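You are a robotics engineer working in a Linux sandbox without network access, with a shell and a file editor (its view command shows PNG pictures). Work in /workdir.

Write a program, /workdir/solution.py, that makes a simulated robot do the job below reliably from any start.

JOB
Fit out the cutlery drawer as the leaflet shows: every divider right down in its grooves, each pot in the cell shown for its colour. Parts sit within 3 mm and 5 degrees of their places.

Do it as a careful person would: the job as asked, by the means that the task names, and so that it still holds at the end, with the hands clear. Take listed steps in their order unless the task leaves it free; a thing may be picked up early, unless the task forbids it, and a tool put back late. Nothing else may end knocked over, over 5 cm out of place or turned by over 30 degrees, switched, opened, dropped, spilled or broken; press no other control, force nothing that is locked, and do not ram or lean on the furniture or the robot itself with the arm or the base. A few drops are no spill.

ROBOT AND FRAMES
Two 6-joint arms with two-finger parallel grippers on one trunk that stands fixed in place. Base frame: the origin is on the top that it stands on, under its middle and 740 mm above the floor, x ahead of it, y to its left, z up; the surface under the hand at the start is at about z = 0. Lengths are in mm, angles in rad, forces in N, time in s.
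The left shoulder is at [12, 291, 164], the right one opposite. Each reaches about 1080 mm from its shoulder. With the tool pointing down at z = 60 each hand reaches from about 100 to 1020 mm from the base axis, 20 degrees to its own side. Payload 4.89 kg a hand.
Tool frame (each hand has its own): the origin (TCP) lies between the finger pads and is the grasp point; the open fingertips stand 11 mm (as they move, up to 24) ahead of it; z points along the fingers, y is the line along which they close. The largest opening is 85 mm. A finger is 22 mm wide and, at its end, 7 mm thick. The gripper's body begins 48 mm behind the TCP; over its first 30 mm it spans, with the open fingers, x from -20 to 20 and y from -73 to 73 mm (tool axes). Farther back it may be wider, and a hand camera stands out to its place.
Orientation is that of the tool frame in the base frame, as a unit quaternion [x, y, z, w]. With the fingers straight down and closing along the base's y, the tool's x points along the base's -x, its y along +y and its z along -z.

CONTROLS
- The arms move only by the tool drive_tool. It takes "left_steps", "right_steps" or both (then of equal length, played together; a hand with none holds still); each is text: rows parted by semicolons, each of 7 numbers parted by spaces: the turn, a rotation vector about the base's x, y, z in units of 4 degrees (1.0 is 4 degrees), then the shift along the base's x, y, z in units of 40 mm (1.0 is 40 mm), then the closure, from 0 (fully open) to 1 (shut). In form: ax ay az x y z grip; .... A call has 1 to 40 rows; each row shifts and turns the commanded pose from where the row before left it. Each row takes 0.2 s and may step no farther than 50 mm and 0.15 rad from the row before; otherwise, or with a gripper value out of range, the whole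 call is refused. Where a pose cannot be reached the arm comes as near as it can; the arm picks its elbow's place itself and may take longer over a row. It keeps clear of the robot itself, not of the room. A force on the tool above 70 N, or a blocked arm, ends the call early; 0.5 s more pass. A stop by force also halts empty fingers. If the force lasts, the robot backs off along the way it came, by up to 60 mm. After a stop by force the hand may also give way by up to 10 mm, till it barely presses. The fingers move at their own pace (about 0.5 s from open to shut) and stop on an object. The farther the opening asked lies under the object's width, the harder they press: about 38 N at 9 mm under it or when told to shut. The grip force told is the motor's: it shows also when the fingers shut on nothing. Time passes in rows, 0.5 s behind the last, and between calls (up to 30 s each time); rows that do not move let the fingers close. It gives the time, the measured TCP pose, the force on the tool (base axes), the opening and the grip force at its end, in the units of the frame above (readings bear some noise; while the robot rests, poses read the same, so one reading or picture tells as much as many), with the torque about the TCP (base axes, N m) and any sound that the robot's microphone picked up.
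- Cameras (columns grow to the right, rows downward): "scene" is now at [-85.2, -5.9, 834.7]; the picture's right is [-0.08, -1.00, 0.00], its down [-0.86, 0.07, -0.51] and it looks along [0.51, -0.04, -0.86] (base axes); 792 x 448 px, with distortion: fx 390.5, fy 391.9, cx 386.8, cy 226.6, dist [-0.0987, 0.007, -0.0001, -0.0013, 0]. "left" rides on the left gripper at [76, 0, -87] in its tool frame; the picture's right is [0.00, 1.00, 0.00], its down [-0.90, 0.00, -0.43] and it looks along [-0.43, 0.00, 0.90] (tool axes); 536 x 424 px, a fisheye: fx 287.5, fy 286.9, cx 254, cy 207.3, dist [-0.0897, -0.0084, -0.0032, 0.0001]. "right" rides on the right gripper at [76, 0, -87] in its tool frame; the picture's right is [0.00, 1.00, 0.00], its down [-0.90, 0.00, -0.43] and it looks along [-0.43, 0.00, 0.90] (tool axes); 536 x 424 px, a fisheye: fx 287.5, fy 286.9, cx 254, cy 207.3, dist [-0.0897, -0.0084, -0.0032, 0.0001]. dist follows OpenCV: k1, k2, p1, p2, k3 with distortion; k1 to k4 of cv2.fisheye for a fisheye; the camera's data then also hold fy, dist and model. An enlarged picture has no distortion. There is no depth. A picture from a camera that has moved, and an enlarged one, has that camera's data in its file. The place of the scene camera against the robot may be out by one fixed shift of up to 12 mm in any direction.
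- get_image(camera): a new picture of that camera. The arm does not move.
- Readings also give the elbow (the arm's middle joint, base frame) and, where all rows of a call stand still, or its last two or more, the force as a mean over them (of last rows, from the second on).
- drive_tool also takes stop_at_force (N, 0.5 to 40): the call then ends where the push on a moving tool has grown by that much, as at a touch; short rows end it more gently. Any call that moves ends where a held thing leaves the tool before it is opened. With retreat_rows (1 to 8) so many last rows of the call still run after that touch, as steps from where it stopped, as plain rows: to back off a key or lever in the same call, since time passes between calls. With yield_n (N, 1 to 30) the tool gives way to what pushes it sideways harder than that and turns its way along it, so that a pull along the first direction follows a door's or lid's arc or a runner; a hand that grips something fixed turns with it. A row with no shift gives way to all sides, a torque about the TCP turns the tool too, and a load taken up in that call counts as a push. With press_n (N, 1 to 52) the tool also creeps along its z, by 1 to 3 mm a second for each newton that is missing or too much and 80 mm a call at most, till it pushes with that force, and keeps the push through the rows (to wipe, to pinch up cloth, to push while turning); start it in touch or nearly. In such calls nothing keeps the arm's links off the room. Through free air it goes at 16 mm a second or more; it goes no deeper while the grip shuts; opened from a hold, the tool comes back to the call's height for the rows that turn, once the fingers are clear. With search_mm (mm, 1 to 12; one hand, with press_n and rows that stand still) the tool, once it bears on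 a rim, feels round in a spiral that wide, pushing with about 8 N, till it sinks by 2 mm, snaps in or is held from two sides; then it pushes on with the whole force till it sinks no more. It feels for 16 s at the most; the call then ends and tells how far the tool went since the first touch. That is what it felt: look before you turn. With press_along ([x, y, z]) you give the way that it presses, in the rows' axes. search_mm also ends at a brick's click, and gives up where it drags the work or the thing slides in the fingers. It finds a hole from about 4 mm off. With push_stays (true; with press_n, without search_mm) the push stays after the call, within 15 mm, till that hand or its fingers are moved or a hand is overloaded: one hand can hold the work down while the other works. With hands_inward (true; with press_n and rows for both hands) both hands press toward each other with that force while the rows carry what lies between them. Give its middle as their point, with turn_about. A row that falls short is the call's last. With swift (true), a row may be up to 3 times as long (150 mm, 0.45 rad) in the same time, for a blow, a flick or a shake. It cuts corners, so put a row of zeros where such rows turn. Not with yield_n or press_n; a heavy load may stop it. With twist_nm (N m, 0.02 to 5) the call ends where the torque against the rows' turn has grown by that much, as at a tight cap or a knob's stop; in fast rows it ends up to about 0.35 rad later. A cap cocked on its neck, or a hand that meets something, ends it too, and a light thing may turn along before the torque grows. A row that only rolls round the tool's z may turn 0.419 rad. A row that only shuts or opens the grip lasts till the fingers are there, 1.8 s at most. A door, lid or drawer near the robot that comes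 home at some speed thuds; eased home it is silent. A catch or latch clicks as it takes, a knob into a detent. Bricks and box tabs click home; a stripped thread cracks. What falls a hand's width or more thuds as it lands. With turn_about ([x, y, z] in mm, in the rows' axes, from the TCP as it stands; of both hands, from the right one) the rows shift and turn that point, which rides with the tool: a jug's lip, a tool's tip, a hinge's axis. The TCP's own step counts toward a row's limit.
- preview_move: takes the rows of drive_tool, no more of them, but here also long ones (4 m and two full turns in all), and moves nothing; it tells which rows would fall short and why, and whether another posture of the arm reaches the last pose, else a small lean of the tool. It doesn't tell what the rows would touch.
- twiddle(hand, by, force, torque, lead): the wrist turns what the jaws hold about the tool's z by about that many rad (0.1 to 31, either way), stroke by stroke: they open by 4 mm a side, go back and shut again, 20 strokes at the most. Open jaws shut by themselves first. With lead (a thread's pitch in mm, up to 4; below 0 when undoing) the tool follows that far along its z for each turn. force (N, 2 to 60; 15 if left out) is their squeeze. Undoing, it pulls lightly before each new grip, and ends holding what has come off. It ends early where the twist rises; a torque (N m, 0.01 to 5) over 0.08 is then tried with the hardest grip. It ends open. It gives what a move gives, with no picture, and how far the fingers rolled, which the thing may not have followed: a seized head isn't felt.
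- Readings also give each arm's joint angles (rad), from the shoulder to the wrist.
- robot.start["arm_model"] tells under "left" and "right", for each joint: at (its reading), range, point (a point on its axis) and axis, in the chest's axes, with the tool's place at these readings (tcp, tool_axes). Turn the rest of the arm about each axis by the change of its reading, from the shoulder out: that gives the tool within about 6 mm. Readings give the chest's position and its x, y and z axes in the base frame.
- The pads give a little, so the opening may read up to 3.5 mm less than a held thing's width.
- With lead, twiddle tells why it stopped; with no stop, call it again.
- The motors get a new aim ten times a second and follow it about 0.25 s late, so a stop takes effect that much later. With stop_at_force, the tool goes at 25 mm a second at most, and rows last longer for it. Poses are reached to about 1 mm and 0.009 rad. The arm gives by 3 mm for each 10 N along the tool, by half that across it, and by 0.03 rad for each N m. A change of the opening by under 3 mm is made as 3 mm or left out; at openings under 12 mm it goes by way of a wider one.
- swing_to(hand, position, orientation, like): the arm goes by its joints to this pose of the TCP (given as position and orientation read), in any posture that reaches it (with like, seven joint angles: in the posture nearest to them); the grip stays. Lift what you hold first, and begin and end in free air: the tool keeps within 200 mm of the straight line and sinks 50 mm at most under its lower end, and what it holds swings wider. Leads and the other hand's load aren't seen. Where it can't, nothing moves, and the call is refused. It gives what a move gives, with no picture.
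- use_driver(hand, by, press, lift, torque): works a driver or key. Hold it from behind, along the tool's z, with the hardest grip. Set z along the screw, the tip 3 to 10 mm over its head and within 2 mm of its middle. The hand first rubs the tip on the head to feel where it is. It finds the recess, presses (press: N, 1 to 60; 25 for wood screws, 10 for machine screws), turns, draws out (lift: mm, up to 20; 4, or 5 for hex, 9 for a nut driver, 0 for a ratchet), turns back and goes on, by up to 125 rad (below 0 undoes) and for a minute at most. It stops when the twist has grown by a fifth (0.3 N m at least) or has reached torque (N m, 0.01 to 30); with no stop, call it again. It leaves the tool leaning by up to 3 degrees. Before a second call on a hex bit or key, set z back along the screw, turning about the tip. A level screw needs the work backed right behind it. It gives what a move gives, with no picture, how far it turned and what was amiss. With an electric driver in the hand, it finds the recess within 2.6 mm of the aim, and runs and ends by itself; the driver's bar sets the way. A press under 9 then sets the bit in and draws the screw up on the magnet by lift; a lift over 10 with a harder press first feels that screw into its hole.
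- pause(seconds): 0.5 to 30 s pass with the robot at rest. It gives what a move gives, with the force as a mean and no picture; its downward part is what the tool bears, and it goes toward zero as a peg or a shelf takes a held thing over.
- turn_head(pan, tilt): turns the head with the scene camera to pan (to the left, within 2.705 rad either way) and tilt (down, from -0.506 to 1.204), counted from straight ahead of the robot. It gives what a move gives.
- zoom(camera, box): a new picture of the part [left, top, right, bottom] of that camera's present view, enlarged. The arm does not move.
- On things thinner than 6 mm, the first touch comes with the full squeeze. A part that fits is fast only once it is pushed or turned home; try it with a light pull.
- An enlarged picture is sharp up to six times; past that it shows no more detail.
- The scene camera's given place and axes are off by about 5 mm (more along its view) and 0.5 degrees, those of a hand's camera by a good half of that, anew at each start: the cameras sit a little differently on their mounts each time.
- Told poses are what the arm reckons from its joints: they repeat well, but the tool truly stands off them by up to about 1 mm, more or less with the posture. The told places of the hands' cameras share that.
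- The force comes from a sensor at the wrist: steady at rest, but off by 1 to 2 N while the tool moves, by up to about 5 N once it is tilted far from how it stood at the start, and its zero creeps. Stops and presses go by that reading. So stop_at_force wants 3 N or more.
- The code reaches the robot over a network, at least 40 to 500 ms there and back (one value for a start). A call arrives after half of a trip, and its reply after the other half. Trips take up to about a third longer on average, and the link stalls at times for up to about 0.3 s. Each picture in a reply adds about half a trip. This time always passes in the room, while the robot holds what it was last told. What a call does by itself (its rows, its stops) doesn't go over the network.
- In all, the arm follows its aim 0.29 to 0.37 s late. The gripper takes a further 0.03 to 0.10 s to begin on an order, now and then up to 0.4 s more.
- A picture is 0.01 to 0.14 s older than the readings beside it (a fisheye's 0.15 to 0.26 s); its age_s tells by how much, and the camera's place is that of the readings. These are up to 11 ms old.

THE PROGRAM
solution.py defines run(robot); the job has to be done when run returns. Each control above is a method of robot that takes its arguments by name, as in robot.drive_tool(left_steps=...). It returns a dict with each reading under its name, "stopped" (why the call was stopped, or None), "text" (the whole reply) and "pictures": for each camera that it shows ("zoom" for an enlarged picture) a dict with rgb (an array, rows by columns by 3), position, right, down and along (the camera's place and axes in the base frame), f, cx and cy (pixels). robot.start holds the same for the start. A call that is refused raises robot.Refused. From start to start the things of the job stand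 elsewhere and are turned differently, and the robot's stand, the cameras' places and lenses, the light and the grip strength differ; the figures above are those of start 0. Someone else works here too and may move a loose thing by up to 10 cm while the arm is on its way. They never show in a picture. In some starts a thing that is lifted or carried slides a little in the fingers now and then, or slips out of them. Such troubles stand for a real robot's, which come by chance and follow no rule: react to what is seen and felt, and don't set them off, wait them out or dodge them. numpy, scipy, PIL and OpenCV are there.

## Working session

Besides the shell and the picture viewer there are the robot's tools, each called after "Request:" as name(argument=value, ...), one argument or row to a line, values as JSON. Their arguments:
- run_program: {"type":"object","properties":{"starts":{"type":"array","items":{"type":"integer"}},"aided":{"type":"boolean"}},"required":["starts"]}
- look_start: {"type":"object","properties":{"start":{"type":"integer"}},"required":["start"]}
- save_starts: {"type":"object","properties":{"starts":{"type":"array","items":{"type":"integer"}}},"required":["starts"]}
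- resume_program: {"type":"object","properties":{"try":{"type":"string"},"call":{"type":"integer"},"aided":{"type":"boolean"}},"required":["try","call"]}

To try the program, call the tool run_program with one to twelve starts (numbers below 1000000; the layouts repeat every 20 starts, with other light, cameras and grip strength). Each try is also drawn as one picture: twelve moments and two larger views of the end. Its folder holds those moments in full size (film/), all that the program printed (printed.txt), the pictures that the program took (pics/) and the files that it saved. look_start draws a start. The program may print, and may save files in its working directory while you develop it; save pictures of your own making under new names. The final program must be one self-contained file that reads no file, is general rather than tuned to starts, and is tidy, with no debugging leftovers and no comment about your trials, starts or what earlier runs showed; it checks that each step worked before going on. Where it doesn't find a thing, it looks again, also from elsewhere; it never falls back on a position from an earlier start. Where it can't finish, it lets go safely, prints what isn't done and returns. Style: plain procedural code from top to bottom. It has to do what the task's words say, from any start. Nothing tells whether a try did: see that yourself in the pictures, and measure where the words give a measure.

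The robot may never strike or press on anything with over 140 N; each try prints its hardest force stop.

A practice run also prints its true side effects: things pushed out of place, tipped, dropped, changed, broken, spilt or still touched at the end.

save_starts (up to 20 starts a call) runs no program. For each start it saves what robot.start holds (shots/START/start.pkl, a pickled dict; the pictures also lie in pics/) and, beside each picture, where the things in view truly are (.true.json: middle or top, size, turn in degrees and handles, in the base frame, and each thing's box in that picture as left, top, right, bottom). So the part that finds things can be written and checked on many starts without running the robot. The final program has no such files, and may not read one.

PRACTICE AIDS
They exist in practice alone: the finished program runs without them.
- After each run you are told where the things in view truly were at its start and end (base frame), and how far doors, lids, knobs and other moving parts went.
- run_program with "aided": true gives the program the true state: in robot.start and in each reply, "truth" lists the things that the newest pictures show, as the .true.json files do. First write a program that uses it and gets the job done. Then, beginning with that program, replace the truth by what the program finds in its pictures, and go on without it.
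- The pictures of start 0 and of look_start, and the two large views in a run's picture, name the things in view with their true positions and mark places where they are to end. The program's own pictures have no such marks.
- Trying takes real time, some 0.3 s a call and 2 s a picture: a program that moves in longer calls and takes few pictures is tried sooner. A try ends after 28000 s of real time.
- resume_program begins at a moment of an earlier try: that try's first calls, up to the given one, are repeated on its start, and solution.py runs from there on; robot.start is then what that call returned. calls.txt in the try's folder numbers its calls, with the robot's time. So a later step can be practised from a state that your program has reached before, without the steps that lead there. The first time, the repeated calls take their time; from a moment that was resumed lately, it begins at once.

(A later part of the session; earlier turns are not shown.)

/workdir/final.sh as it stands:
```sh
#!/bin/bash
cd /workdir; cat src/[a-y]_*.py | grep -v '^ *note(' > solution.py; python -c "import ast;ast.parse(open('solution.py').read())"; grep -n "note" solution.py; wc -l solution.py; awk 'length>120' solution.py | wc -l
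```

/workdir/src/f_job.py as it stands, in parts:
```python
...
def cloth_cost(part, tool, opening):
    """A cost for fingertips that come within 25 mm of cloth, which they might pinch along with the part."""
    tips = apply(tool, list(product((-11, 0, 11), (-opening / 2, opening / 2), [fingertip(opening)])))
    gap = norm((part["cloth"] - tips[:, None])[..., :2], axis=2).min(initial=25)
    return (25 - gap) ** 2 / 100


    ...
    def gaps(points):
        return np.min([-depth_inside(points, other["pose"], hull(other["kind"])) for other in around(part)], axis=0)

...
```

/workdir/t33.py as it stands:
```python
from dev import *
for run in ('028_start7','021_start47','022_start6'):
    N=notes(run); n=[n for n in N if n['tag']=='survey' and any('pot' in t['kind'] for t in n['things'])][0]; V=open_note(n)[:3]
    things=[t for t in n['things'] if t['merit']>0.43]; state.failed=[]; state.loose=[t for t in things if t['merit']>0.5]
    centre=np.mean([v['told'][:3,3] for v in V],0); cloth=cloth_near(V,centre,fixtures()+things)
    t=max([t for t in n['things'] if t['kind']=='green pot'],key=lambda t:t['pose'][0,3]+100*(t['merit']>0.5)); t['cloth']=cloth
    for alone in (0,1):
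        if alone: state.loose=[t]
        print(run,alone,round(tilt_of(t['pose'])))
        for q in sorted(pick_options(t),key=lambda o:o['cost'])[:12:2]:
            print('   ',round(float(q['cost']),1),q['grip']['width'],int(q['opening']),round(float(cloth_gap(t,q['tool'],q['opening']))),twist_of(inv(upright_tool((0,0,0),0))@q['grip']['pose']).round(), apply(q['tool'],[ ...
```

```bash
cd /workdir && export OMP_NUM_THREADS=1; python - <<'E'
p='src/f_job.py'; s=open(p).read()
s=s.replace('''    gap = norm((part["cloth"] - tips[:, None])[..., :2], axis=2).min(initial=25)
    return (25 - gap) ** 2 / 100
''','''    gaps = norm((tips[:, None] - part["cloth"]).clip((-np.inf, -np.inf, 0)), axis=2)
    return (25 - gaps.min(initial=25)) ** 2 / 100
''')
open(p,'w').write(s)
E
sed -i "s/round(float(cloth_gap(t,q\['tool'\],q\['opening'\])))/round(float(cloth_cost(t,q['tool'],q['opening'])),1)/; s/('028_start7','021_start47','022_start6')/('028_start7','021_start47','022_start6','021_start46','021_start29','021_start41')/; s/for alone in (0,1)/for alone in (0,)/; s/\[:12:2\]/[:6:2]/" t33.py; python t33.py; ./final.sh
```

```text
028_start7 0 13
    2.9 54 72 2.2 [ -0.   0. -27.   0.   0.   0.] [39. 49.]
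    3.2 54 72 1.7 [ 16.   0. -27.   0.   0.   0.] [36. 46.]
    3.3 65 83 1.3 [ -0.  16. -25.  -0.   0. -90.] [54. 41.]
021_start47 0 12
    2.3 54 72 1.6 [ -0.   0. -27.   0.   0.   0.] [49. 43.]
    2.4 65 83 0.4 [  0. -16. -25.  -0.   0. -90.] [41. 57.]
    2.7 65 83 0.7 [ -0.  -0. -32.  -0.   0. -90.] [46. 63.]
022_start6 0 17
    1.5 54 72 0.1 [ 16.   0. -27.   0.   0. 180.] [37. 57.]
    1.7 54 72 0.6 [ 10.   0. -27.   0.   0. 180.] [36. 57.]
    2.5 54 72 0.2 [ 16.   0. -34.   0.   0. 180.] [43. 64.]
021_start46 0 17
    2.1 54 72 0.6 [ 16.   0. -27.   0.   0.   0.] [56. 35.]
    2.3 54 72 1.1 [ 10.   0. -27.   0.   0.   0.] [56. 35.]
    3.1 54 72 2.4 [ -0.   0. -27.   0.   0.   0.] [56. 35.]
021_start29 0 11
    1.7 65 83 0.0 [ -0.  10. -25.  -0.   0. -90.] [52. 40.]
    1.8 54 72 0.3 [-16.   0. -27.   0.   0.   0.] [53. 44.]
    1.9 65 83 0.7 [ -0.  -0. -25.  -0.   0. -90.] [54. 42.]
021_start41 0 0
    1.2 65 83 0.0 [ -0.  -0. -25.  -0.   0. -90.] [40. 40.]
    1.7 65 83 0.0 [ -0. -10. -25.  -0.   0. -90.] [40. 40.]
    1.7 65 83 0.0 [ -0.  10. -25.  -0.   0. -90.] [40. 40.]
1548 solution.py
0
```

Request:
run_program(
  starts=[146,166,141,149,147,143,157,144,130,132],
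)

```text
start 146: the program ran to its end; ended at 766 s after 436 calls; force stops 0; side effects: none; picture: runs/044_start146/film.png
truly, at the start (base frame, mm): lengthwise divider middle [370.0, 105.0, 37.0], turned -90.0 degrees; lengthwise divider middle [370.0, 150.0, 37.0], turned -90.0 degrees; lengthwise divider middle [370.0, 195.0, 37.0], turned -90.0 degrees; cross divider middle [370.0, 240.0, 37.0], turned 0.0 degrees; short divider middle [260.0, -365.0, 37.0], turned -90.0 degrees; short divider middle [305.0, -365.0, 37.0], turned -90.0 degrees; short divider middle [350.0, -365.0, 37.0], turned -90.0 degrees; green pot middle [410.0, -365.0, 39.0], turned -90.0 degrees; white pot middle [488.0, -388.0, 39.0], turned 7.0 degrees; green pot middle [550.0, -465.0, 34.0], turned 95.0 degrees; white pot middle [410.0, -465.0, 39.0], turned -90.0 degrees; drawer box middle [366.0, -115.0, 52.0], turned -90.0 degrees; cutlery drawer leaflet middle [683.0, -109.0, 133.0], turned -91.0 degrees; drawer parts board middle [370.0, -115.0, 13.0], turned -90.0 degrees
truly, at the end (base frame, mm): lengthwise divider middle [375.0, -193.0, 45.0], turned -90.0 degrees; lengthwise divider middle [375.0, -115.0, 45.0], turned -90.0 degrees; lengthwise divider middle [375.0, -38.0, 45.0], turned -90.0 degrees; cross divider middle [433.0, -116.0, 45.0], turned -90.0 degrees; short divider middle [335.0, -232.0, 45.0], turned -90.0 degrees; short divider middle [335.0, -154.0, 45.0], turned -90.0 degrees; short divider middle [335.0, 1.0, 45.0], turned -90.0 degrees; green pot middle [467.0, -155.0, 47.0], turned -90.0 degrees; white pot middle [467.0, -76.0, 47.0], turned 90.0 degrees; green pot middle [467.0, 2.0, 47.0], turned 90.0 degrees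; white pot middle [467.0, -231.0, 47.0], turned -90.0 degrees; orange t-shirt middle [671.0, -532.0, 42.0], its own corners (two of the hem, then the upper outer ends) [[680.0, -627.0, 3.0], [654.0, -523.0, 2.0], [803.0, -612.0, 12.0], [613.0, -602.0, 1.0]], the middle of its top edge [704.0, -423.0, 5.0], 12% lying open
Trying again: a white pot slipped out of the fingers.
The drawer is fitted out.

start 166: the program ran to its end; ended at 865 s after 412 calls; force stops 0; side effects: none; picture: runs/044_start166/film.png
truly, at the start (base frame, mm): lengthwise divider middle [370.0, 105.0, 37.0], turned -90.0 degrees; lengthwise divider middle [370.0, 150.0, 37.0], turned -90.0 degrees; lengthwise divider middle [370.0, 195.0, 37.0], turned -90.0 degrees; cross divider middle [370.0, 240.0, 37.0], turned 0.0 degrees; short divider middle [260.0, -365.0, 37.0], turned -90.0 degrees; short divider middle [305.0, -365.0, 37.0], turned -90.0 degrees; short divider middle [350.0, -365.0, 37.0], turned -90.0 degrees; green pot middle [410.0, -365.0, 39.0], turned -90.0 degrees; white pot middle [488.0, -388.0, 39.0], turned 7.0 degrees; green pot middle [550.0, -465.0, 34.0], turned 95.0 degrees; white pot middle [410.0, -465.0, 39.0], turned -90.0 degrees; cutlery drawer leaflet middle [683.0, -109.0, 133.0], turned -91.0 degrees; drawer box middle [366.0, -115.0, 52.0], turned -90.0 degrees; drawer parts board middle [370.0, -115.0, 13.0], turned -90.0 degrees
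truly, at the end (base frame, mm): lengthwise divider middle [375.0, -193.0, 45.0], turned -90.0 degrees; lengthwise divider middle [375.0, -115.0, 45.0], turned -90.0 degrees; lengthwise divider middle [376.0, -38.0, 45.0], turned -90.0 degrees; cross divider middle [433.0, -115.0, 45.0], turned -90.0 degrees; short divider middle [335.0, -231.0, 45.0], turned -90.0 degrees; short divider middle [335.0, -154.0, 45.0], turned -90.0 degrees; short divider middle [335.0, 2.0, 45.0], turned -90.0 degrees; green pot middle [467.0, -153.0, 47.0], turned -90.0 degrees; white pot middle [467.0, -77.0, 47.0], turned 90.0 degrees; green pot middle [466.0, 1.0, 47.0], turned 90.0 degrees; white pot middle [467.0, -232.0, 47.0], turned -90.0 degrees; orange t-shirt middle [671.0, -532.0, 42.0], its own corners (two of the hem, then the upper outer ends) [[680.0, -627.0, 3.0], [654.0, -523.0, 2.0], [803.0, -612.0, 12.0], [613.0, -602.0, 1.0]], the middle of its top edge [704.0, -423.0, 5.0], 12% lying open
The drawer is fitted out.

start 141: the program ran to its end; ended at 812 s after 472 calls; force stops 0; side effects: none; picture: runs/044_start141/film.png
truly, at the start (base frame, mm): lengthwise divider middle [370.0, 205.0, 37.0], turned -90.0 degrees; lengthwise divider middle [370.0, 250.0, 37.0], turned -90.0 degrees; lengthwise divider middle [370.0, 295.0, 37.0], turned -90.0 degrees; cross divider middle [370.0, 340.0, 37.0], turned 0.0 degrees; short divider middle [260.0, -265.0, 37.0], turned -90.0 degrees; short divider middle [305.0, -265.0, 37.0], turned -90.0 degrees; short divider middle [350.0, -265.0, 37.0], turned -90.0 degrees; green pot middle [410.0, -265.0, 39.0], turned -90.0 degrees; white pot middle [495.0, -265.0, 39.0], turned -90.0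 degrees; green pot middle [514.0, -460.0, 27.0], turned 95.0 degrees; white pot middle [443.0, -339.0, 39.0], turned 178.0 degrees; cutlery drawer leaflet middle [700.0, 70.0, 133.0], turned -95.0 degrees; orange t-shirt middle [672.0, -433.0, 44.0], its own corners (two of the hem, then the upper outer ends) [[680.0, -527.0, 3.0], [654.0, -423.0, 2.0], [801.0, -514.0, 12.0], [613.0, -502.0, 1.0]], the middle of its top edge [704.0, -323.0, 5.0], 12% lying open; drawer box middle [366.0, -15.0, 52.0], turned -90.0 degrees; drawer parts board middle [370.0, -15.0, 13.0], turned -90.0 degrees
truly, at the end (base frame, mm): lengthwise divider middle [375.0, -93.0, 45.0], turned -90.0 degrees; lengthwise divider middle [375.0, -15.0, 45.0], turned -90.0 degrees; lengthwise divider middle [375.0, 62.0, 45.0], turned -90.0 degrees; cross divider middle [433.0, -15.0, 45.0], turned 90.0 degrees; short divider middle [335.0, -131.0, 45.0], turned -90.0 degrees; short divider middle [335.0, -54.0, 45.0], turned -90.0 degrees; short divider middle [335.0, 102.0, 45.0], turned -90.0 degrees; green pot middle [467.0, 102.0, 47.0], turned -90.0 degrees; white pot middle [467.0, 23.0, 47.0], turned -90.0 degrees; green pot middle [468.0, -54.0, 47.0], turned 90.0 degrees; white pot middle [468.0, -132.0, 47.0], turned 90.0 degrees; orange t-shirt middle [672.0, -433.0, 44.0], its own corners (two of the hem, then the upper outer ends) [[680.0, -527.0, 3.0], [654.0, -423.0, 2.0], [801.0, -514.0, 12.0], [613.0, -502.0, 1.0]], the middle of its top edge [704.0, -323.0, 5.0], 12% lying open
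Trying again: a green pot slipped out of the fingers.
The drawer is fitted out.

start 149: the program ran to its end; ended at 693 s after 397 calls; force stops 0; side effects: none; picture: runs/044_start149/film.png
truly, at the start (base frame, mm): lengthwise divider middle [370.0, 255.0, 37.0], turned -90.0 degrees; lengthwise divider middle [370.0, 300.0, 37.0], turned -90.0 degrees; lengthwise divider middle [370.0, 345.0, 37.0], turned -90.0 degrees; cross divider middle [370.0, 390.0, 37.0], turned 0.0 degrees; short divider middle [260.0, -215.0, 37.0], turned -90.0 degrees; short divider middle [305.0, -215.0, 37.0], turned -90.0 degrees; short divider middle [350.0, -215.0, 37.0], turned -90.0 degrees; green pot middle [410.0, -215.0, 39.0], turned -90.0 degrees; white pot middle [495.0, -215.0, 39.0], turned -90.0 degrees; green pot middle [514.0, -389.0, 35.0], turned -49.0 degrees; white pot middle [400.0, -379.0, 36.0], turned 70.0 degrees; orange t-shirt middle [672.0, -383.0, 44.0], its own corners (two of the hem, then the upper outer ends) [[680.0, -477.0, 3.0], [654.0, -373.0, 2.0], [801.0, -464.0, 12.0], [613.0, -452.0, 1.0]], the middle of its top edge [704.0, -273.0, 5.0], 12% lying open; cutlery drawer leaflet middle [656.0, 38.0, 133.0], turned -89.0 degrees; drawer box middle [366.0, 35.0, 52.0], turned -90.0 degrees; drawer parts board middle [370.0, 35.0, 13.0], turned -90.0 degrees
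truly, at the end (base frame, mm): lengthwise divider middle [376.0, -43.0, 45.0], turned -90.0 degrees; lengthwise divider middle [375.0, 35.0, 45.0], turned -90.0 degrees; lengthwise divider middle [375.0, 112.0, 45.0], turned -90.0 degrees; cross divider middle [433.0, 35.0, 45.0], turned 90.0 degrees; short divider middle [336.0, -81.0, 45.0], turned -90.0 degrees; short divider middle [335.0, -3.0, 45.0], turned -90.0 degrees; short divider middle [335.0, 152.0, 45.0], turned -90.0 degrees; green pot middle [466.0, 152.0, 47.0], turned -91.0 degrees; white pot middle [466.0, -81.0, 47.0], turned -91.0 degrees; green pot middle [467.0, -3.0, 47.0], turned -91.0 degrees; white pot middle [467.0, 73.0, 47.0], turned 90.0 degrees; orange t-shirt middle [672.0, -383.0, 44.0], its own corners (two of the hem, then the upper outer ends) [[680.0, -477.0, 3.0], [654.0, -373.0, 2.0], [801.0, -464.0, 12.0], [613.0, -452.0, 1.0]], the middle of its top edge [704.0, -273.0, 5.0], 12% lying open
The drawer is fitted out.

start 147: the program ran to its end; ended at 1097 s after 540 calls; force stops 0; side effects: none; picture: runs/044_start147/film.png
truly, at the start (base frame, mm): lengthwise divider middle [320.0, 205.0, 37.0], turned -90.0 degrees; lengthwise divider middle [320.0, 250.0, 37.0], turned -90.0 degrees; lengthwise divider middle [320.0, 295.0, 37.0], turned -90.0 degrees; cross divider middle [320.0, 340.0, 37.0], turned 0.0 degrees; short divider middle [210.0, -265.0, 37.0], turned -90.0 degrees; short divider middle [255.0, -265.0, 37.0], turned -90.0 degrees; short divider middle [300.0, -265.0, 37.0], turned -90.0 degrees; green pot middle [360.0, -265.0, 39.0], turned -90.0 degrees; white pot middle [440.0, -339.0, 39.0], turned -1.0 degrees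; green pot middle [480.0, -438.0, 35.0], turned 65.0 degrees; white pot middle [379.0, -450.0, 33.0], turned 129.0 degrees; orange t-shirt middle [622.0, -433.0, 44.0], its own corners (two of the hem, then the upper outer ends) [[630.0, -527.0, 3.0], [604.0, -423.0, 2.0], [751.0, -514.0, 12.0], [563.0, -502.0, 1.0]], the middle of its top edge [654.0, -323.0, 5.0], 12% lying open; drawer box middle [316.0, -15.0, 52.0], turned -90.0 degrees; drawer parts board middle [320.0, -15.0, 13.0], turned -90.0 degrees; cutlery drawer leaflet middle [632.0, 102.0, 133.0], turned -88.0 degrees
truly, at the end (base frame, mm): lengthwise divider middle [325.0, -93.0, 45.0], turned -90.0 degrees; lengthwise divider middle [325.0, -15.0, 45.0], turned -90.0 degrees; lengthwise divider middle [325.0, 62.0, 45.0], turned -90.0 degrees; cross divider middle [383.0, -15.0, 45.0], turned -90.0 degrees; short divider middle [285.0, -131.0, 45.0], turned -90.0 degrees; short divider middle [285.0, 101.0, 45.0], turned -90.0 degrees; short divider middle [286.0, -54.0, 45.0], turned -90.0 degrees; green pot middle [417.0, -54.0, 47.0], turned -90.0 degrees; white pot middle [416.0, 23.0, 47.0], turned -91.0 degrees; green pot middle [417.0, 100.0, 47.0], turned 91.0 degrees; white pot middle [416.0, -130.0, 47.0], turned -90.0 degrees; orange t-shirt middle [622.0, -433.0, 44.0], its own corners (two of the hem, then the upper outer ends) [[630.0, -527.0, 3.0], [604.0, -423.0, 2.0], [751.0, -514.0, 12.0], [563.0, -502.0, 1.0]], the middle of its top edge [654.0, -323.0, 5.0], 12% lying open
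Trying again: a white pot slipped out of the fingers.
The drawer is fitted out.

start 143: the program ran to its end; ended at 777 s after 426 calls; force stops 0; side effects: none; picture: runs/044_start143/film.png
truly, at the start (base frame, mm): lengthwise divider middle [320.0, 205.0, 37.0], turned -90.0 degrees; lengthwise divider middle [320.0, 250.0, 37.0], turned -90.0 degrees; lengthwise divider middle [320.0, 295.0, 37.0], turned -90.0 degrees; cross divider middle [320.0, 340.0, 37.0], turned 0.0 degrees; short divider middle [210.0, -265.0, 37.0], turned -90.0 degrees; short divider middle [255.0, -265.0, 37.0], turned -90.0 degrees; short divider middle [300.0, -265.0, 37.0], turned -90.0 degrees; green pot middle [360.0, -265.0, 39.0], turned -90.0 degrees; white pot middle [445.0, -265.0, 39.0], turned -90.0 degrees; green pot middle [478.0, -361.0, 39.0], turned 177.0 degrees; white pot middle [389.0, -455.0, 27.0], turned -73.0 degrees; cutlery drawer leaflet middle [641.0, 64.0, 133.0], turned -93.0 degrees; orange t-shirt middle [622.0, -433.0, 44.0], its own corners (two of the hem, then the upper outer ends) [[630.0, -527.0, 3.0], [604.0, -423.0, 2.0], [751.0, -514.0, 12.0], [563.0, -502.0, 1.0]], the middle of its top edge [654.0, -323.0, 5.0], 12% lying open; drawer box middle [316.0, -15.0, 52.0], turned -90.0 degrees; drawer parts board middle [320.0, -15.0, 13.0], turned -90.0 degrees
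truly, at the end (base frame, mm): lengthwise divider middle [325.0, -93.0, 45.0], turned -90.0 degrees; lengthwise divider middle [325.0, -15.0, 45.0], turned -90.0 degrees; lengthwise divider middle [325.0, 62.0, 45.0], turned -90.0 degrees; cross divider middle [383.0, -15.0, 45.0], turned -90.0 degrees; short divider middle [285.0, -131.0, 45.0], turned -90.0 degrees; short divider middle [285.0, -54.0, 45.0], turned -90.0 degrees; short divider middle [285.0, 101.0, 45.0], turned -90.0 degrees; green pot middle [416.0, 102.0, 47.0], turned -90.0 degrees; white pot middle [417.0, 25.0, 47.0], turned -89.0 degrees; green pot middle [415.0, -53.0, 47.0], turned 90.0 degrees; white pot middle [417.0, -131.0, 47.0], turned -92.0 degrees; orange t-shirt middle [622.0, -433.0, 44.0], its own corners (two of the hem, then the upper outer ends) [[630.0, -527.0, 3.0], [604.0, -423.0, 2.0], [751.0, -514.0, 12.0], [563.0, -502.0, 1.0]], the middle of its top edge [654.0, -323.0, 5.0], 12% lying open
The drawer is fitted out.

start 157: the program ran to its end; ended at 792 s after 441 calls; force stops 0; side effects: none; picture: runs/044_start157/film.png
truly, at the start (base frame, mm): lengthwise divider middle [370.0, 255.0, 37.0], turned -90.0 degrees; lengthwise divider middle [370.0, 300.0, 37.0], turned -90.0 degrees; lengthwise divider middle [370.0, 345.0, 37.0], turned -90.0 degrees; cross divider middle [370.0, 390.0, 37.0], turned 0.0 degrees; short divider middle [260.0, -215.0, 37.0], turned -90.0 degrees; short divider middle [305.0, -215.0, 37.0], turned -90.0 degrees; short divider middle [350.0, -215.0, 37.0], turned -90.0 degrees; green pot middle [410.0, -215.0, 39.0], turned -90.0 degrees; white pot middle [529.0, -216.0, 39.0], turned 147.0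 degrees; green pot middle [517.0, -339.0, 39.0], turned -161.0 degrees; white pot middle [409.0, -391.0, 34.0], turned -69.0 degrees; cutlery drawer leaflet middle [698.0, 101.0, 133.0], turned -91.0 degrees; orange t-shirt middle [672.0, -384.0, 44.0], its own corners (two of the hem, then the upper outer ends) [[680.0, -477.0, 3.0], [654.0, -373.0, 2.0], [801.0, -464.0, 12.0], [613.0, -452.0, 1.0]], the middle of its top edge [704.0, -273.0, 5.0], 12% lying open; drawer box middle [366.0, 35.0, 52.0], turned -90.0 degrees; drawer parts board middle [370.0, 35.0, 13.0], turned -90.0 degrees
truly, at the end (base frame, mm): lengthwise divider middle [375.0, -43.0, 45.0], turned -90.0 degrees; lengthwise divider middle [376.0, 34.0, 45.0], turned -90.0 degrees; lengthwise divider middle [375.0, 112.0, 45.0], turned -90.0 degrees; cross divider middle [433.0, 34.0, 45.0], turned -90.0 degrees; short divider middle [335.0, -81.0, 45.0], turned -90.0 degrees; short divider middle [336.0, -4.0, 45.0], turned -90.0 degrees; short divider middle [335.0, 151.0, 45.0], turned -90.0 degrees; green pot middle [466.0, 150.0, 47.0], turned -90.0 degrees; white pot middle [466.0, 74.0, 47.0], turned 89.0 degrees; green pot middle [467.0, -3.0, 47.0], turned -90.0 degrees; white pot middle [467.0, -81.0, 47.0], turned -89.0 degrees; orange t-shirt middle [672.0, -384.0, 44.0], its own corners (two of the hem, then the upper outer ends) [[680.0, -477.0, 3.0], [654.0, -373.0, 2.0], [801.0, -464.0, 12.0], [613.0, -452.0, 1.0]], the middle of its top edge [704.0, -273.0, 5.0], 12% lying open
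Trying again: the fingers did not close on a white pot.
The drawer is fitted out.

start 144: the program ran to its end; ended at 770 s after 405 calls; force stops 0; side effects: none; picture: runs/044_start144/film.png
truly, at the start (base frame, mm): lengthwise divider middle [370.0, 305.0, 37.0], turned -90.0 degrees; lengthwise divider middle [370.0, 350.0, 37.0], turned -90.0 degrees; lengthwise divider middle [370.0, 395.0, 37.0], turned -90.0 degrees; cross divider middle [370.0, 440.0, 37.0], turned 0.0 degrees; short divider middle [260.0, -165.0, 37.0], turned -90.0 degrees; short divider middle [305.0, -165.0, 37.0], turned -90.0 degrees; short divider middle [350.0, -165.0, 37.0], turned -90.0 degrees; green pot middle [410.0, -165.0, 39.0], turned -90.0 degrees; white pot middle [501.0, -178.0, 39.0], turned -112.0 degrees; green pot middle [522.0, -285.0, 39.0], turned -38.0 degrees; white pot middle [395.0, -332.0, 36.0], turned 54.0 degrees; cutlery drawer leaflet middle [670.0, 202.0, 133.0], turned -88.0 degrees; orange t-shirt middle [672.0, -333.0, 44.0], its own corners (two of the hem, then the upper outer ends) [[680.0, -427.0, 3.0], [654.0, -323.0, 2.0], [801.0, -414.0, 12.0], [613.0, -402.0, 1.0]], the middle of its top edge [704.0, -223.0, 5.0], 12% lying open; drawer box middle [366.0, 85.0, 52.0], turned -90.0 degrees; drawer parts board middle [370.0, 85.0, 13.0], turned -90.0 degrees
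truly, at the end (base frame, mm): lengthwise divider middle [375.0, 7.0, 45.0], turned -90.0 degrees; lengthwise divider middle [375.0, 85.0, 45.0], turned -90.0 degrees; lengthwise divider middle [375.0, 162.0, 45.0], turned -90.0 degrees; cross divider middle [433.0, 85.0, 45.0], turned -90.0 degrees; short divider middle [335.0, -32.0, 45.0], turned -90.0 degrees; short divider middle [336.0, 201.0, 45.0], turned -90.0 degrees; short divider middle [335.0, 46.0, 45.0], turned -90.0 degrees; green pot middle [465.0, 202.0, 47.0], turned -90.0 degrees; white pot middle [466.0, -30.0, 47.0], turned -90.0 degrees; green pot middle [465.0, 45.0, 47.0], turned -90.0 degrees; white pot middle [467.0, 123.0, 47.0], turned 90.0 degrees
The drawer is fitted out.

start 130: the program ran to its end; ended at 791 s after 424 calls; force stops 0; side effects: none; picture: runs/044_start130/film.png
truly, at the start (base frame, mm): lengthwise divider middle [370.0, 155.0, 37.0], turned -90.0 degrees; lengthwise divider middle [370.0, 200.0, 37.0], turned -90.0 degrees; lengthwise divider middle [370.0, 245.0, 37.0], turned -90.0 degrees; cross divider middle [370.0, 290.0, 37.0], turned 0.0 degrees; short divider middle [260.0, -315.0, 37.0], turned -90.0 degrees; short divider middle [305.0, -315.0, 37.0], turned -90.0 degrees; short divider middle [350.0, -315.0, 37.0], turned -90.0 degrees; green pot middle [417.0, -329.0, 39.0], turned -174.0 degrees; white pot middle [495.0, -315.0, 39.0], turned -90.0 degrees; green pot middle [520.0, -491.0, 34.0], turned -62.0 degrees; white pot middle [418.0, -503.0, 33.0], turned -50.0 degrees; cutlery drawer leaflet middle [671.0, -64.0, 133.0], turned -88.0 degrees; drawer box middle [366.0, -65.0, 52.0], turned -90.0 degrees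; drawer parts board middle [370.0, -65.0, 13.0], turned -90.0 degrees; orange t-shirt middle [672.0, -483.0, 44.0], its own corners (two of the hem, then the upper outer ends) [[680.0, -577.0, 3.0], [654.0, -473.0, 2.0], [801.0, -564.0, 12.0], [613.0, -552.0, 1.0]], the middle of its top edge [704.0, -373.0, 5.0], 12% lying open
truly, at the end (base frame, mm): lengthwise divider middle [375.0, -143.0, 45.0], turned -90.0 degrees; lengthwise divider middle [375.0, -65.0, 45.0], turned -90.0 degrees; lengthwise divider middle [375.0, 12.0, 45.0], turned -90.0 degrees; cross divider middle [433.0, -65.0, 45.0], turned -90.0 degrees; short divider middle [335.0, -181.0, 45.0], turned -90.0 degrees; short divider middle [335.0, -104.0, 45.0], turned -90.0 degrees; short divider middle [335.0, 52.0, 45.0], turned -90.0 degrees; green pot middle [467.0, 51.0, 47.0], turned -89.0 degrees; white pot middle [466.0, -27.0, 47.0], turned -90.0 degrees; green pot middle [466.0, -104.0, 47.0], turned -90.0 degrees; white pot middle [466.0, -182.0, 47.0], turned -91.0 degrees; orange t-shirt middle [672.0, -483.0, 44.0], its own corners (two of the hem, then the upper outer ends) [[680.0, -577.0, 3.0], [654.0, -473.0, 2.0], [801.0, -564.0, 12.0], [613.0, -552.0, 1.0]], the middle of its top edge [704.0, -373.0, 5.0], 12% lying open
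The drawer is fitted out.

start 132: the program ran to its end; ended at 730 s after 429 calls; force stops 0; side effects: none; picture: runs/044_start132/film.png
truly, at the start (base frame, mm): lengthwise divider middle [370.0, 255.0, 37.0], turned -90.0 degrees; lengthwise divider middle [370.0, 300.0, 37.0], turned -90.0 degrees; lengthwise divider middle [370.0, 345.0, 37.0], turned -90.0 degrees; cross divider middle [370.0, 390.0, 37.0], turned 0.0 degrees; short divider middle [260.0, -215.0, 37.0], turned -90.0 degrees; short divider middle [305.0, -215.0, 37.0], turned -90.0 degrees; short divider middle [350.0, -215.0, 37.0], turned -90.0 degrees; green pot middle [410.0, -215.0, 39.0], turned -90.0 degrees; white pot middle [493.0, -274.0, 39.0], turned 144.0 degrees; green pot middle [493.0, -410.0, 27.0], turned 129.0 degrees; white pot middle [410.0, -315.0, 39.0], turned -90.0 degrees; orange t-shirt middle [672.0, -384.0, 44.0], its own corners (two of the hem, then the upper outer ends) [[680.0, -477.0, 3.0], [654.0, -373.0, 2.0], [801.0, -464.0, 12.0], [613.0, -452.0, 1.0]], the middle of its top edge [704.0, -273.0, 5.0], 12% lying open; cutlery drawer leaflet middle [650.0, 122.0, 133.0], turned -90.0 degrees; drawer box middle [366.0, 35.0, 52.0], turned -90.0 degrees; drawer parts board middle [370.0, 35.0, 13.0], turned -90.0 degrees; folded orange t-shirt middle [984.0, -352.0, 29.0], turned 1.0 degrees
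truly, at the end (base frame, mm): lengthwise divider middle [375.0, -43.0, 45.0], turned -90.0 degrees; lengthwise divider middle [375.0, 35.0, 45.0], turned -90.0 degrees; lengthwise divider middle [375.0, 112.0, 45.0], turned -90.0 degrees; cross divider middle [433.0, 34.0, 45.0], turned -90.0 degrees; short divider middle [335.0, -82.0, 45.0], turned -90.0 degrees; short divider middle [335.0, -4.0, 45.0], turned -90.0 degrees; short divider middle [335.0, 151.0, 45.0], turned -90.0 degrees; green pot middle [467.0, 150.0, 47.0], turned -89.0 degrees; white pot middle [467.0, 74.0, 47.0], turned 90.0 degrees; green pot middle [466.0, -4.0, 47.0], turned 89.0 degrees; white pot middle [466.0, -81.0, 47.0], turned -90.0 degrees; orange t-shirt middle [672.0, -384.0, 44.0], its own corners (two of the hem, then the upper outer ends) [[680.0, -477.0, 3.0], [654.0, -373.0, 2.0], [801.0, -464.0, 12.0], [613.0, -452.0, 1.0]], the middle of its top edge [704.0, -273.0, 5.0], 12% lying open
The drawer is fitted out.
```

```bash
cd /workdir; mkdir -p bak7 && cp src/*.py bak7/ && cp solution.py bak7/solution_final.py; cat t29.py | head -40; for s in 146 141 147 157; do echo $s; ls runs/044_start$s/pics/*.png | xargs -n1 basename | sed 's/.png//' | tail -n +55 | tr '\n' ' '; echo; done
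```

```text
import numpy as np
# drawer-box middle, then the reported end poses: 3 lengthwise, cross, 3 short, green, white, green, white
E={110:((366,-65),"375 -143 45 -90;375 -65 45 -90;375 12 45 -90;433 -66 45 -90;335 -181 45 -90;335 -104 45 -90;335 52 45 -90;466 51 47 -90;465 -26 47 -90;466 -104 47 -89;466 -182 47 -91"),
111:((366,85),"375 7 45 -90;375 85 45 -90;375 162 45 -90;433 85 45 -90;335 -32 45 -90;335 46 45 -90;335 202 45 -90;465 201 47 -90;467 124 47 -89;466 46 47 -90;467 -31 47 89"),
112:((366,35),"375 -43 45 -90;375 35 45 -90;375 112 45 -90;433 35 45 -90;335 -82 45 -90;335 -3 45 -90;335 151 45 -90;467 151 47 -90;465 73 47 90;467 -3 47 91;467 -82 47 -91"),
113:((366,85),"375 7 45 -90;375 85 45 -90;375 162 45 -90;433 85 45 90;336 -31 45 -90;335 201 45 -90;335 47 45 -90;465 202 47 -90;466 123 47 -90;465 47 47 -90;466 -32 47 -89"),
114:((316,-15),"325 -93 45 -90;325 -15 45 -90;325 62 45 -90;383 -15 45 -90;285 -131 45 -90;285 102 45 -90;285 -54 45 -90;416 100 47 -90;416 24 47 -90;417 -55 47 -90;416 -132 47 -89"),
115:((316,-65),"325 -143 45 -90;325 -65 45 -90;325 12 45 -90;383 -65 45 -90;285 -181 45 -90;285 -104 45 -90;285 51 45 -90;416 50 47 -90;416 -182 47 -90;416 -104 47 -89;416 -25 47 -90"),
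116:((366,-65),"375 -143 45 -90;375 -65 45 -90;375 12 45 -90;433 -65 45 90;335 -181 45 -90;335 -103 45 -90;335 51 45 -90;466 50 47 -91;467 -27 47 90;466 -104 47 -92;465 -180 47 90"),
117:((366,35),"375 -43 45 -90;376 35 45 -90;375 112 45 -90;433 35 45 -90;335 -81 45 -90;336 -4 45 -90;335 151 45 -90;466 152 47 -90;466 -81 47 92;467 -3 47 -90;467 75 47 -90"),
118:((316,-65),"325 -143 45 -90;325 -65 45 -90;325 12 45 -90;383 -65 45 -90;285 -181 45 -90;285 -104 45 -90;285 52 45 -90;416 51 47 -90;417 -27 47 -90;417 -104 47 -89;417 -180 47 -90"),
119:((316,35),"325 -43 45 -90;325 34 45 -90;325 112 45 -90;383 34 45 -90;285 -82 45 -90;286 -4 45 -90;285 151 45 -90;416 151 47 -92;416 73 47 89;417 -3 47 -90;417 -82 47 -90")}
T={'L':[(9,y,45) for y in(-77.5,0,77.5)],'C':[(67,0,45)],'S':[(-31,y,45) for y in(116.25,-38.75,-116.25)],'G':[(100.5,y,47) for y in(116.25,-38.75)],'W':[(100.5,y,47) for y in(38.75,-116.25)]}
for s,(D,t) in E.items():
    P=np.array([r.split() for r in t.split(';')],float); used=set(); e=[]
    for k,p in zip('LLLCSSSGWGW',P):
        d=np.linalg.norm(np.array(T[k])+(*D,0)-p[:3],axis=1); used.add((k,d.argmin())); e.append(d.min())
    print(s,len(used),'places, worst %.1f mm %.0f deg'%(max(e),abs(P[:,3]%180-90).max()))
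146
277_right 278_zoom 287_right 288_zoom 304_right 314_right 315_zoom 325_right 326_zoom 332_right 343_right 344_zoom 352_right 353_zoom 360_right 370_right 371_zoom 381_right 382_zoom 388_right 399_right 400_zoom 412_right 413_zoom 420_right 429_right 432_right 435_right 439_zoom 445_right 456_right 457_zoom 467_right 468_zoom 472_right 476_right 479_right 
141
256_right 257_zoom 271_right 272_zoom 279_right 289_right 290_zoom 299_right 300_zoom 306_right 317_right 318_zoom 329_right 330_zoom 339_right 340_zoom 354_right 355_zoom 361_right 372_right 373_zoom 383_right 384_zoom 390_right 401_right 402_zoom 413_right 414_zoom 421_right 431_right 432_zoom 447_right 448_zoom 454_right 466_right 469_right 472_right 475_zoom 481_right 492_right 493_zoom 505_right 506_zoom 511_right 514_right 517_right 
147
278_right 279_zoom 289_right 290_zoom 298_right 309_right 310_zoom 323_right 324_zoom 330_right 341_right 342_zoom 357_right 358_zoom 364_right 375_right 376_zoom 386_right 387_zoom 393_right 404_right 405_zoom 414_right 415_zoom 422_right 431_right 434_right 437_right 441_zoom 445_right 448_right 451_right 455_zoom 459_right 462_right 465_right 469_zoom 473_right 476_right 479_right 483_zoom 487_right 490_right 494_right 498_zoom 502_left 505_left 508_left 512_zoom 516_left 519_left 522_left 526_zoom 531_right 543_right 544_left 545_zoom 553_right 554_left 555_zoom 568_left 569_zoom 580_left 581_zoom 585_left 588_left 591_left 
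157
271_right 272_zoom 278_right 289_right 290_zoom 304_right 305_zoom 311_right 322_right 323_zoom 332_right 333_zoom 340_right 350_right 353_right 356_right 360_zoom 367_right 377_right 378_zoom 387_right 388_zoom 394_right 405_right 406_zoom 417_right 418_zoom 424_right 435_right 436_zoom 444_right 445_zoom 451_right 462_right 463_zoom 473_right 474_zoom 479_right 482_right 485_right 
```

```bash
cd /workdir && python - <<'E'
import re
s=open('t29.py').read()
tail=s[s.index("T={'L'"):]
E='''import numpy as np
E={146:((366,-115),"375 -193 45 -90;375 -115 45 -90;375 -38 45 -90;433 -116 45 -90;335 -232 45 -90;335 -154 45 -90;335 1 45 -90;467 -155 47 -90;467 -76 47 90;467 2 47 90;467 -231 47 -90"),
166:((366,-115),"375 -193 45 -90;375 -115 45 -90;376 -38 45 -90;433 -115 45 -90;335 -231 45 -90;335 -154 45 -90;335 2 45 -90;467 -153 47 -90;467 -77 47 90;466 1 47 90;467 -232 47 -90"),
141:((366,-15),"375 -93 45 -90;375 -15 45 -90;375 62 45 -90;433 -15 45 90;335 -131 45 -90;335 -54 45 -90;335 102 45 -90;467 102 47 -90;467 23 47 -90;468 -54 47 90;468 -132 47 90"),
149:((366,35),"376 -43 45 -90;375 35 45 -90;375 112 45 -90;433 35 45 90;336 -81 45 -90;335 -3 45 -90;335 152 45 -90;466 152 47 -91;466 -81 47 -91;467 -3 47 -91;467 73 47 90"),
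147:((316,-15),"325 -93 45 -90;325 -15 45 -90;325 62 45 -90;383 -15 45 -90;285 -131 45 -90;285 101 45 -90;286 -54 45 -90;417 -54 47 -90;416 23 47 -91;417 100 47 91;416 -130 47 -90"),
143:((316,-15),"325 -93 45 -90;325 -15 45 -90;325 62 45 -90;383 -15 45 -90;285 -131 45 -90;285 -54 45 -90;285 101 45 -90;416 102 47 -90;417 25 47 -89;415 -53 47 90;417 -131 47 -92"),
157:((366,35),"375 -43 45 -90;376 34 45 -90;375 112 45 -90;433 34 45 -90;335 -81 45 -90;336 -4 45 -90;335 151 45 -90;466 150 47 -90;466 74 47 89;467 -3 47 -90;467 -81 47 -89"),
144:((366,85),"375 7 45 -90;375 85 45 -90;375 162 45 -90;433 85 45 -90;335 -32 45 -90;336 201 45 -90;335 46 45 -90;465 202 47 -90;466 -30 47 -90;465 45 47 -90;467 123 47 90"),
130:((366,-65),"375 -143 45 -90;375 -65 45 -90;375 12 45 -90;433 -65 45 -90;335 -181 45 -90;335 -104 45 -90;335 52 45 -90;467 51 47 -89;466 -27 47 -90;466 -104 47 -90;466 -182 47 -91"),
132:((366,35),"375 -43 45 -90;375 35 45 -90;375 112 45 -90;433 34 45 -90;335 -82 45 -90;335 -4 45 -90;335 151 45 -90;467 150 47 -89;467 74 47 90;466 -4 47 89;466 -81 47 -90")}
'''
open('t34.py','w').write(E+tail)
from PIL import Image
names=[(146,'420_right'),(146,'429_right'),(146,'332_right'),(146,'343_right'),(141,'454_right'),(141,'466_right'),(141,'421_right'),(141,'431_right'),(147,'422_right'),(147,'431_right'),(147,'441_zoom'),(147,'531_right')]
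W=Image.new('RGB',(400*4,316*3))
for i,(s,n) in enumerate(names): W.paste(Image.open(f'runs/044_start{s}/pics/{n}.png').convert('RGB').resize((400,316)),(400*(i%4),316*(i//4)))
W.save('v/a.png')
E
python t34.py
```

```text
146 11 places, worst 1.3 mm 0 deg
166 11 places, worst 1.1 mm 0 deg
141 11 places, worst 1.7 mm 0 deg
149 11 places, worst 1.1 mm 1 deg
147 11 places, worst 1.3 mm 1 deg
143 11 places, worst 1.7 mm 2 deg
157 11 places, worst 1.4 mm 1 deg
144 11 places, worst 2.0 mm 0 deg
130 11 places, worst 0.9 mm 1 deg
132 11 places, worst 1.3 mm 1 deg
```

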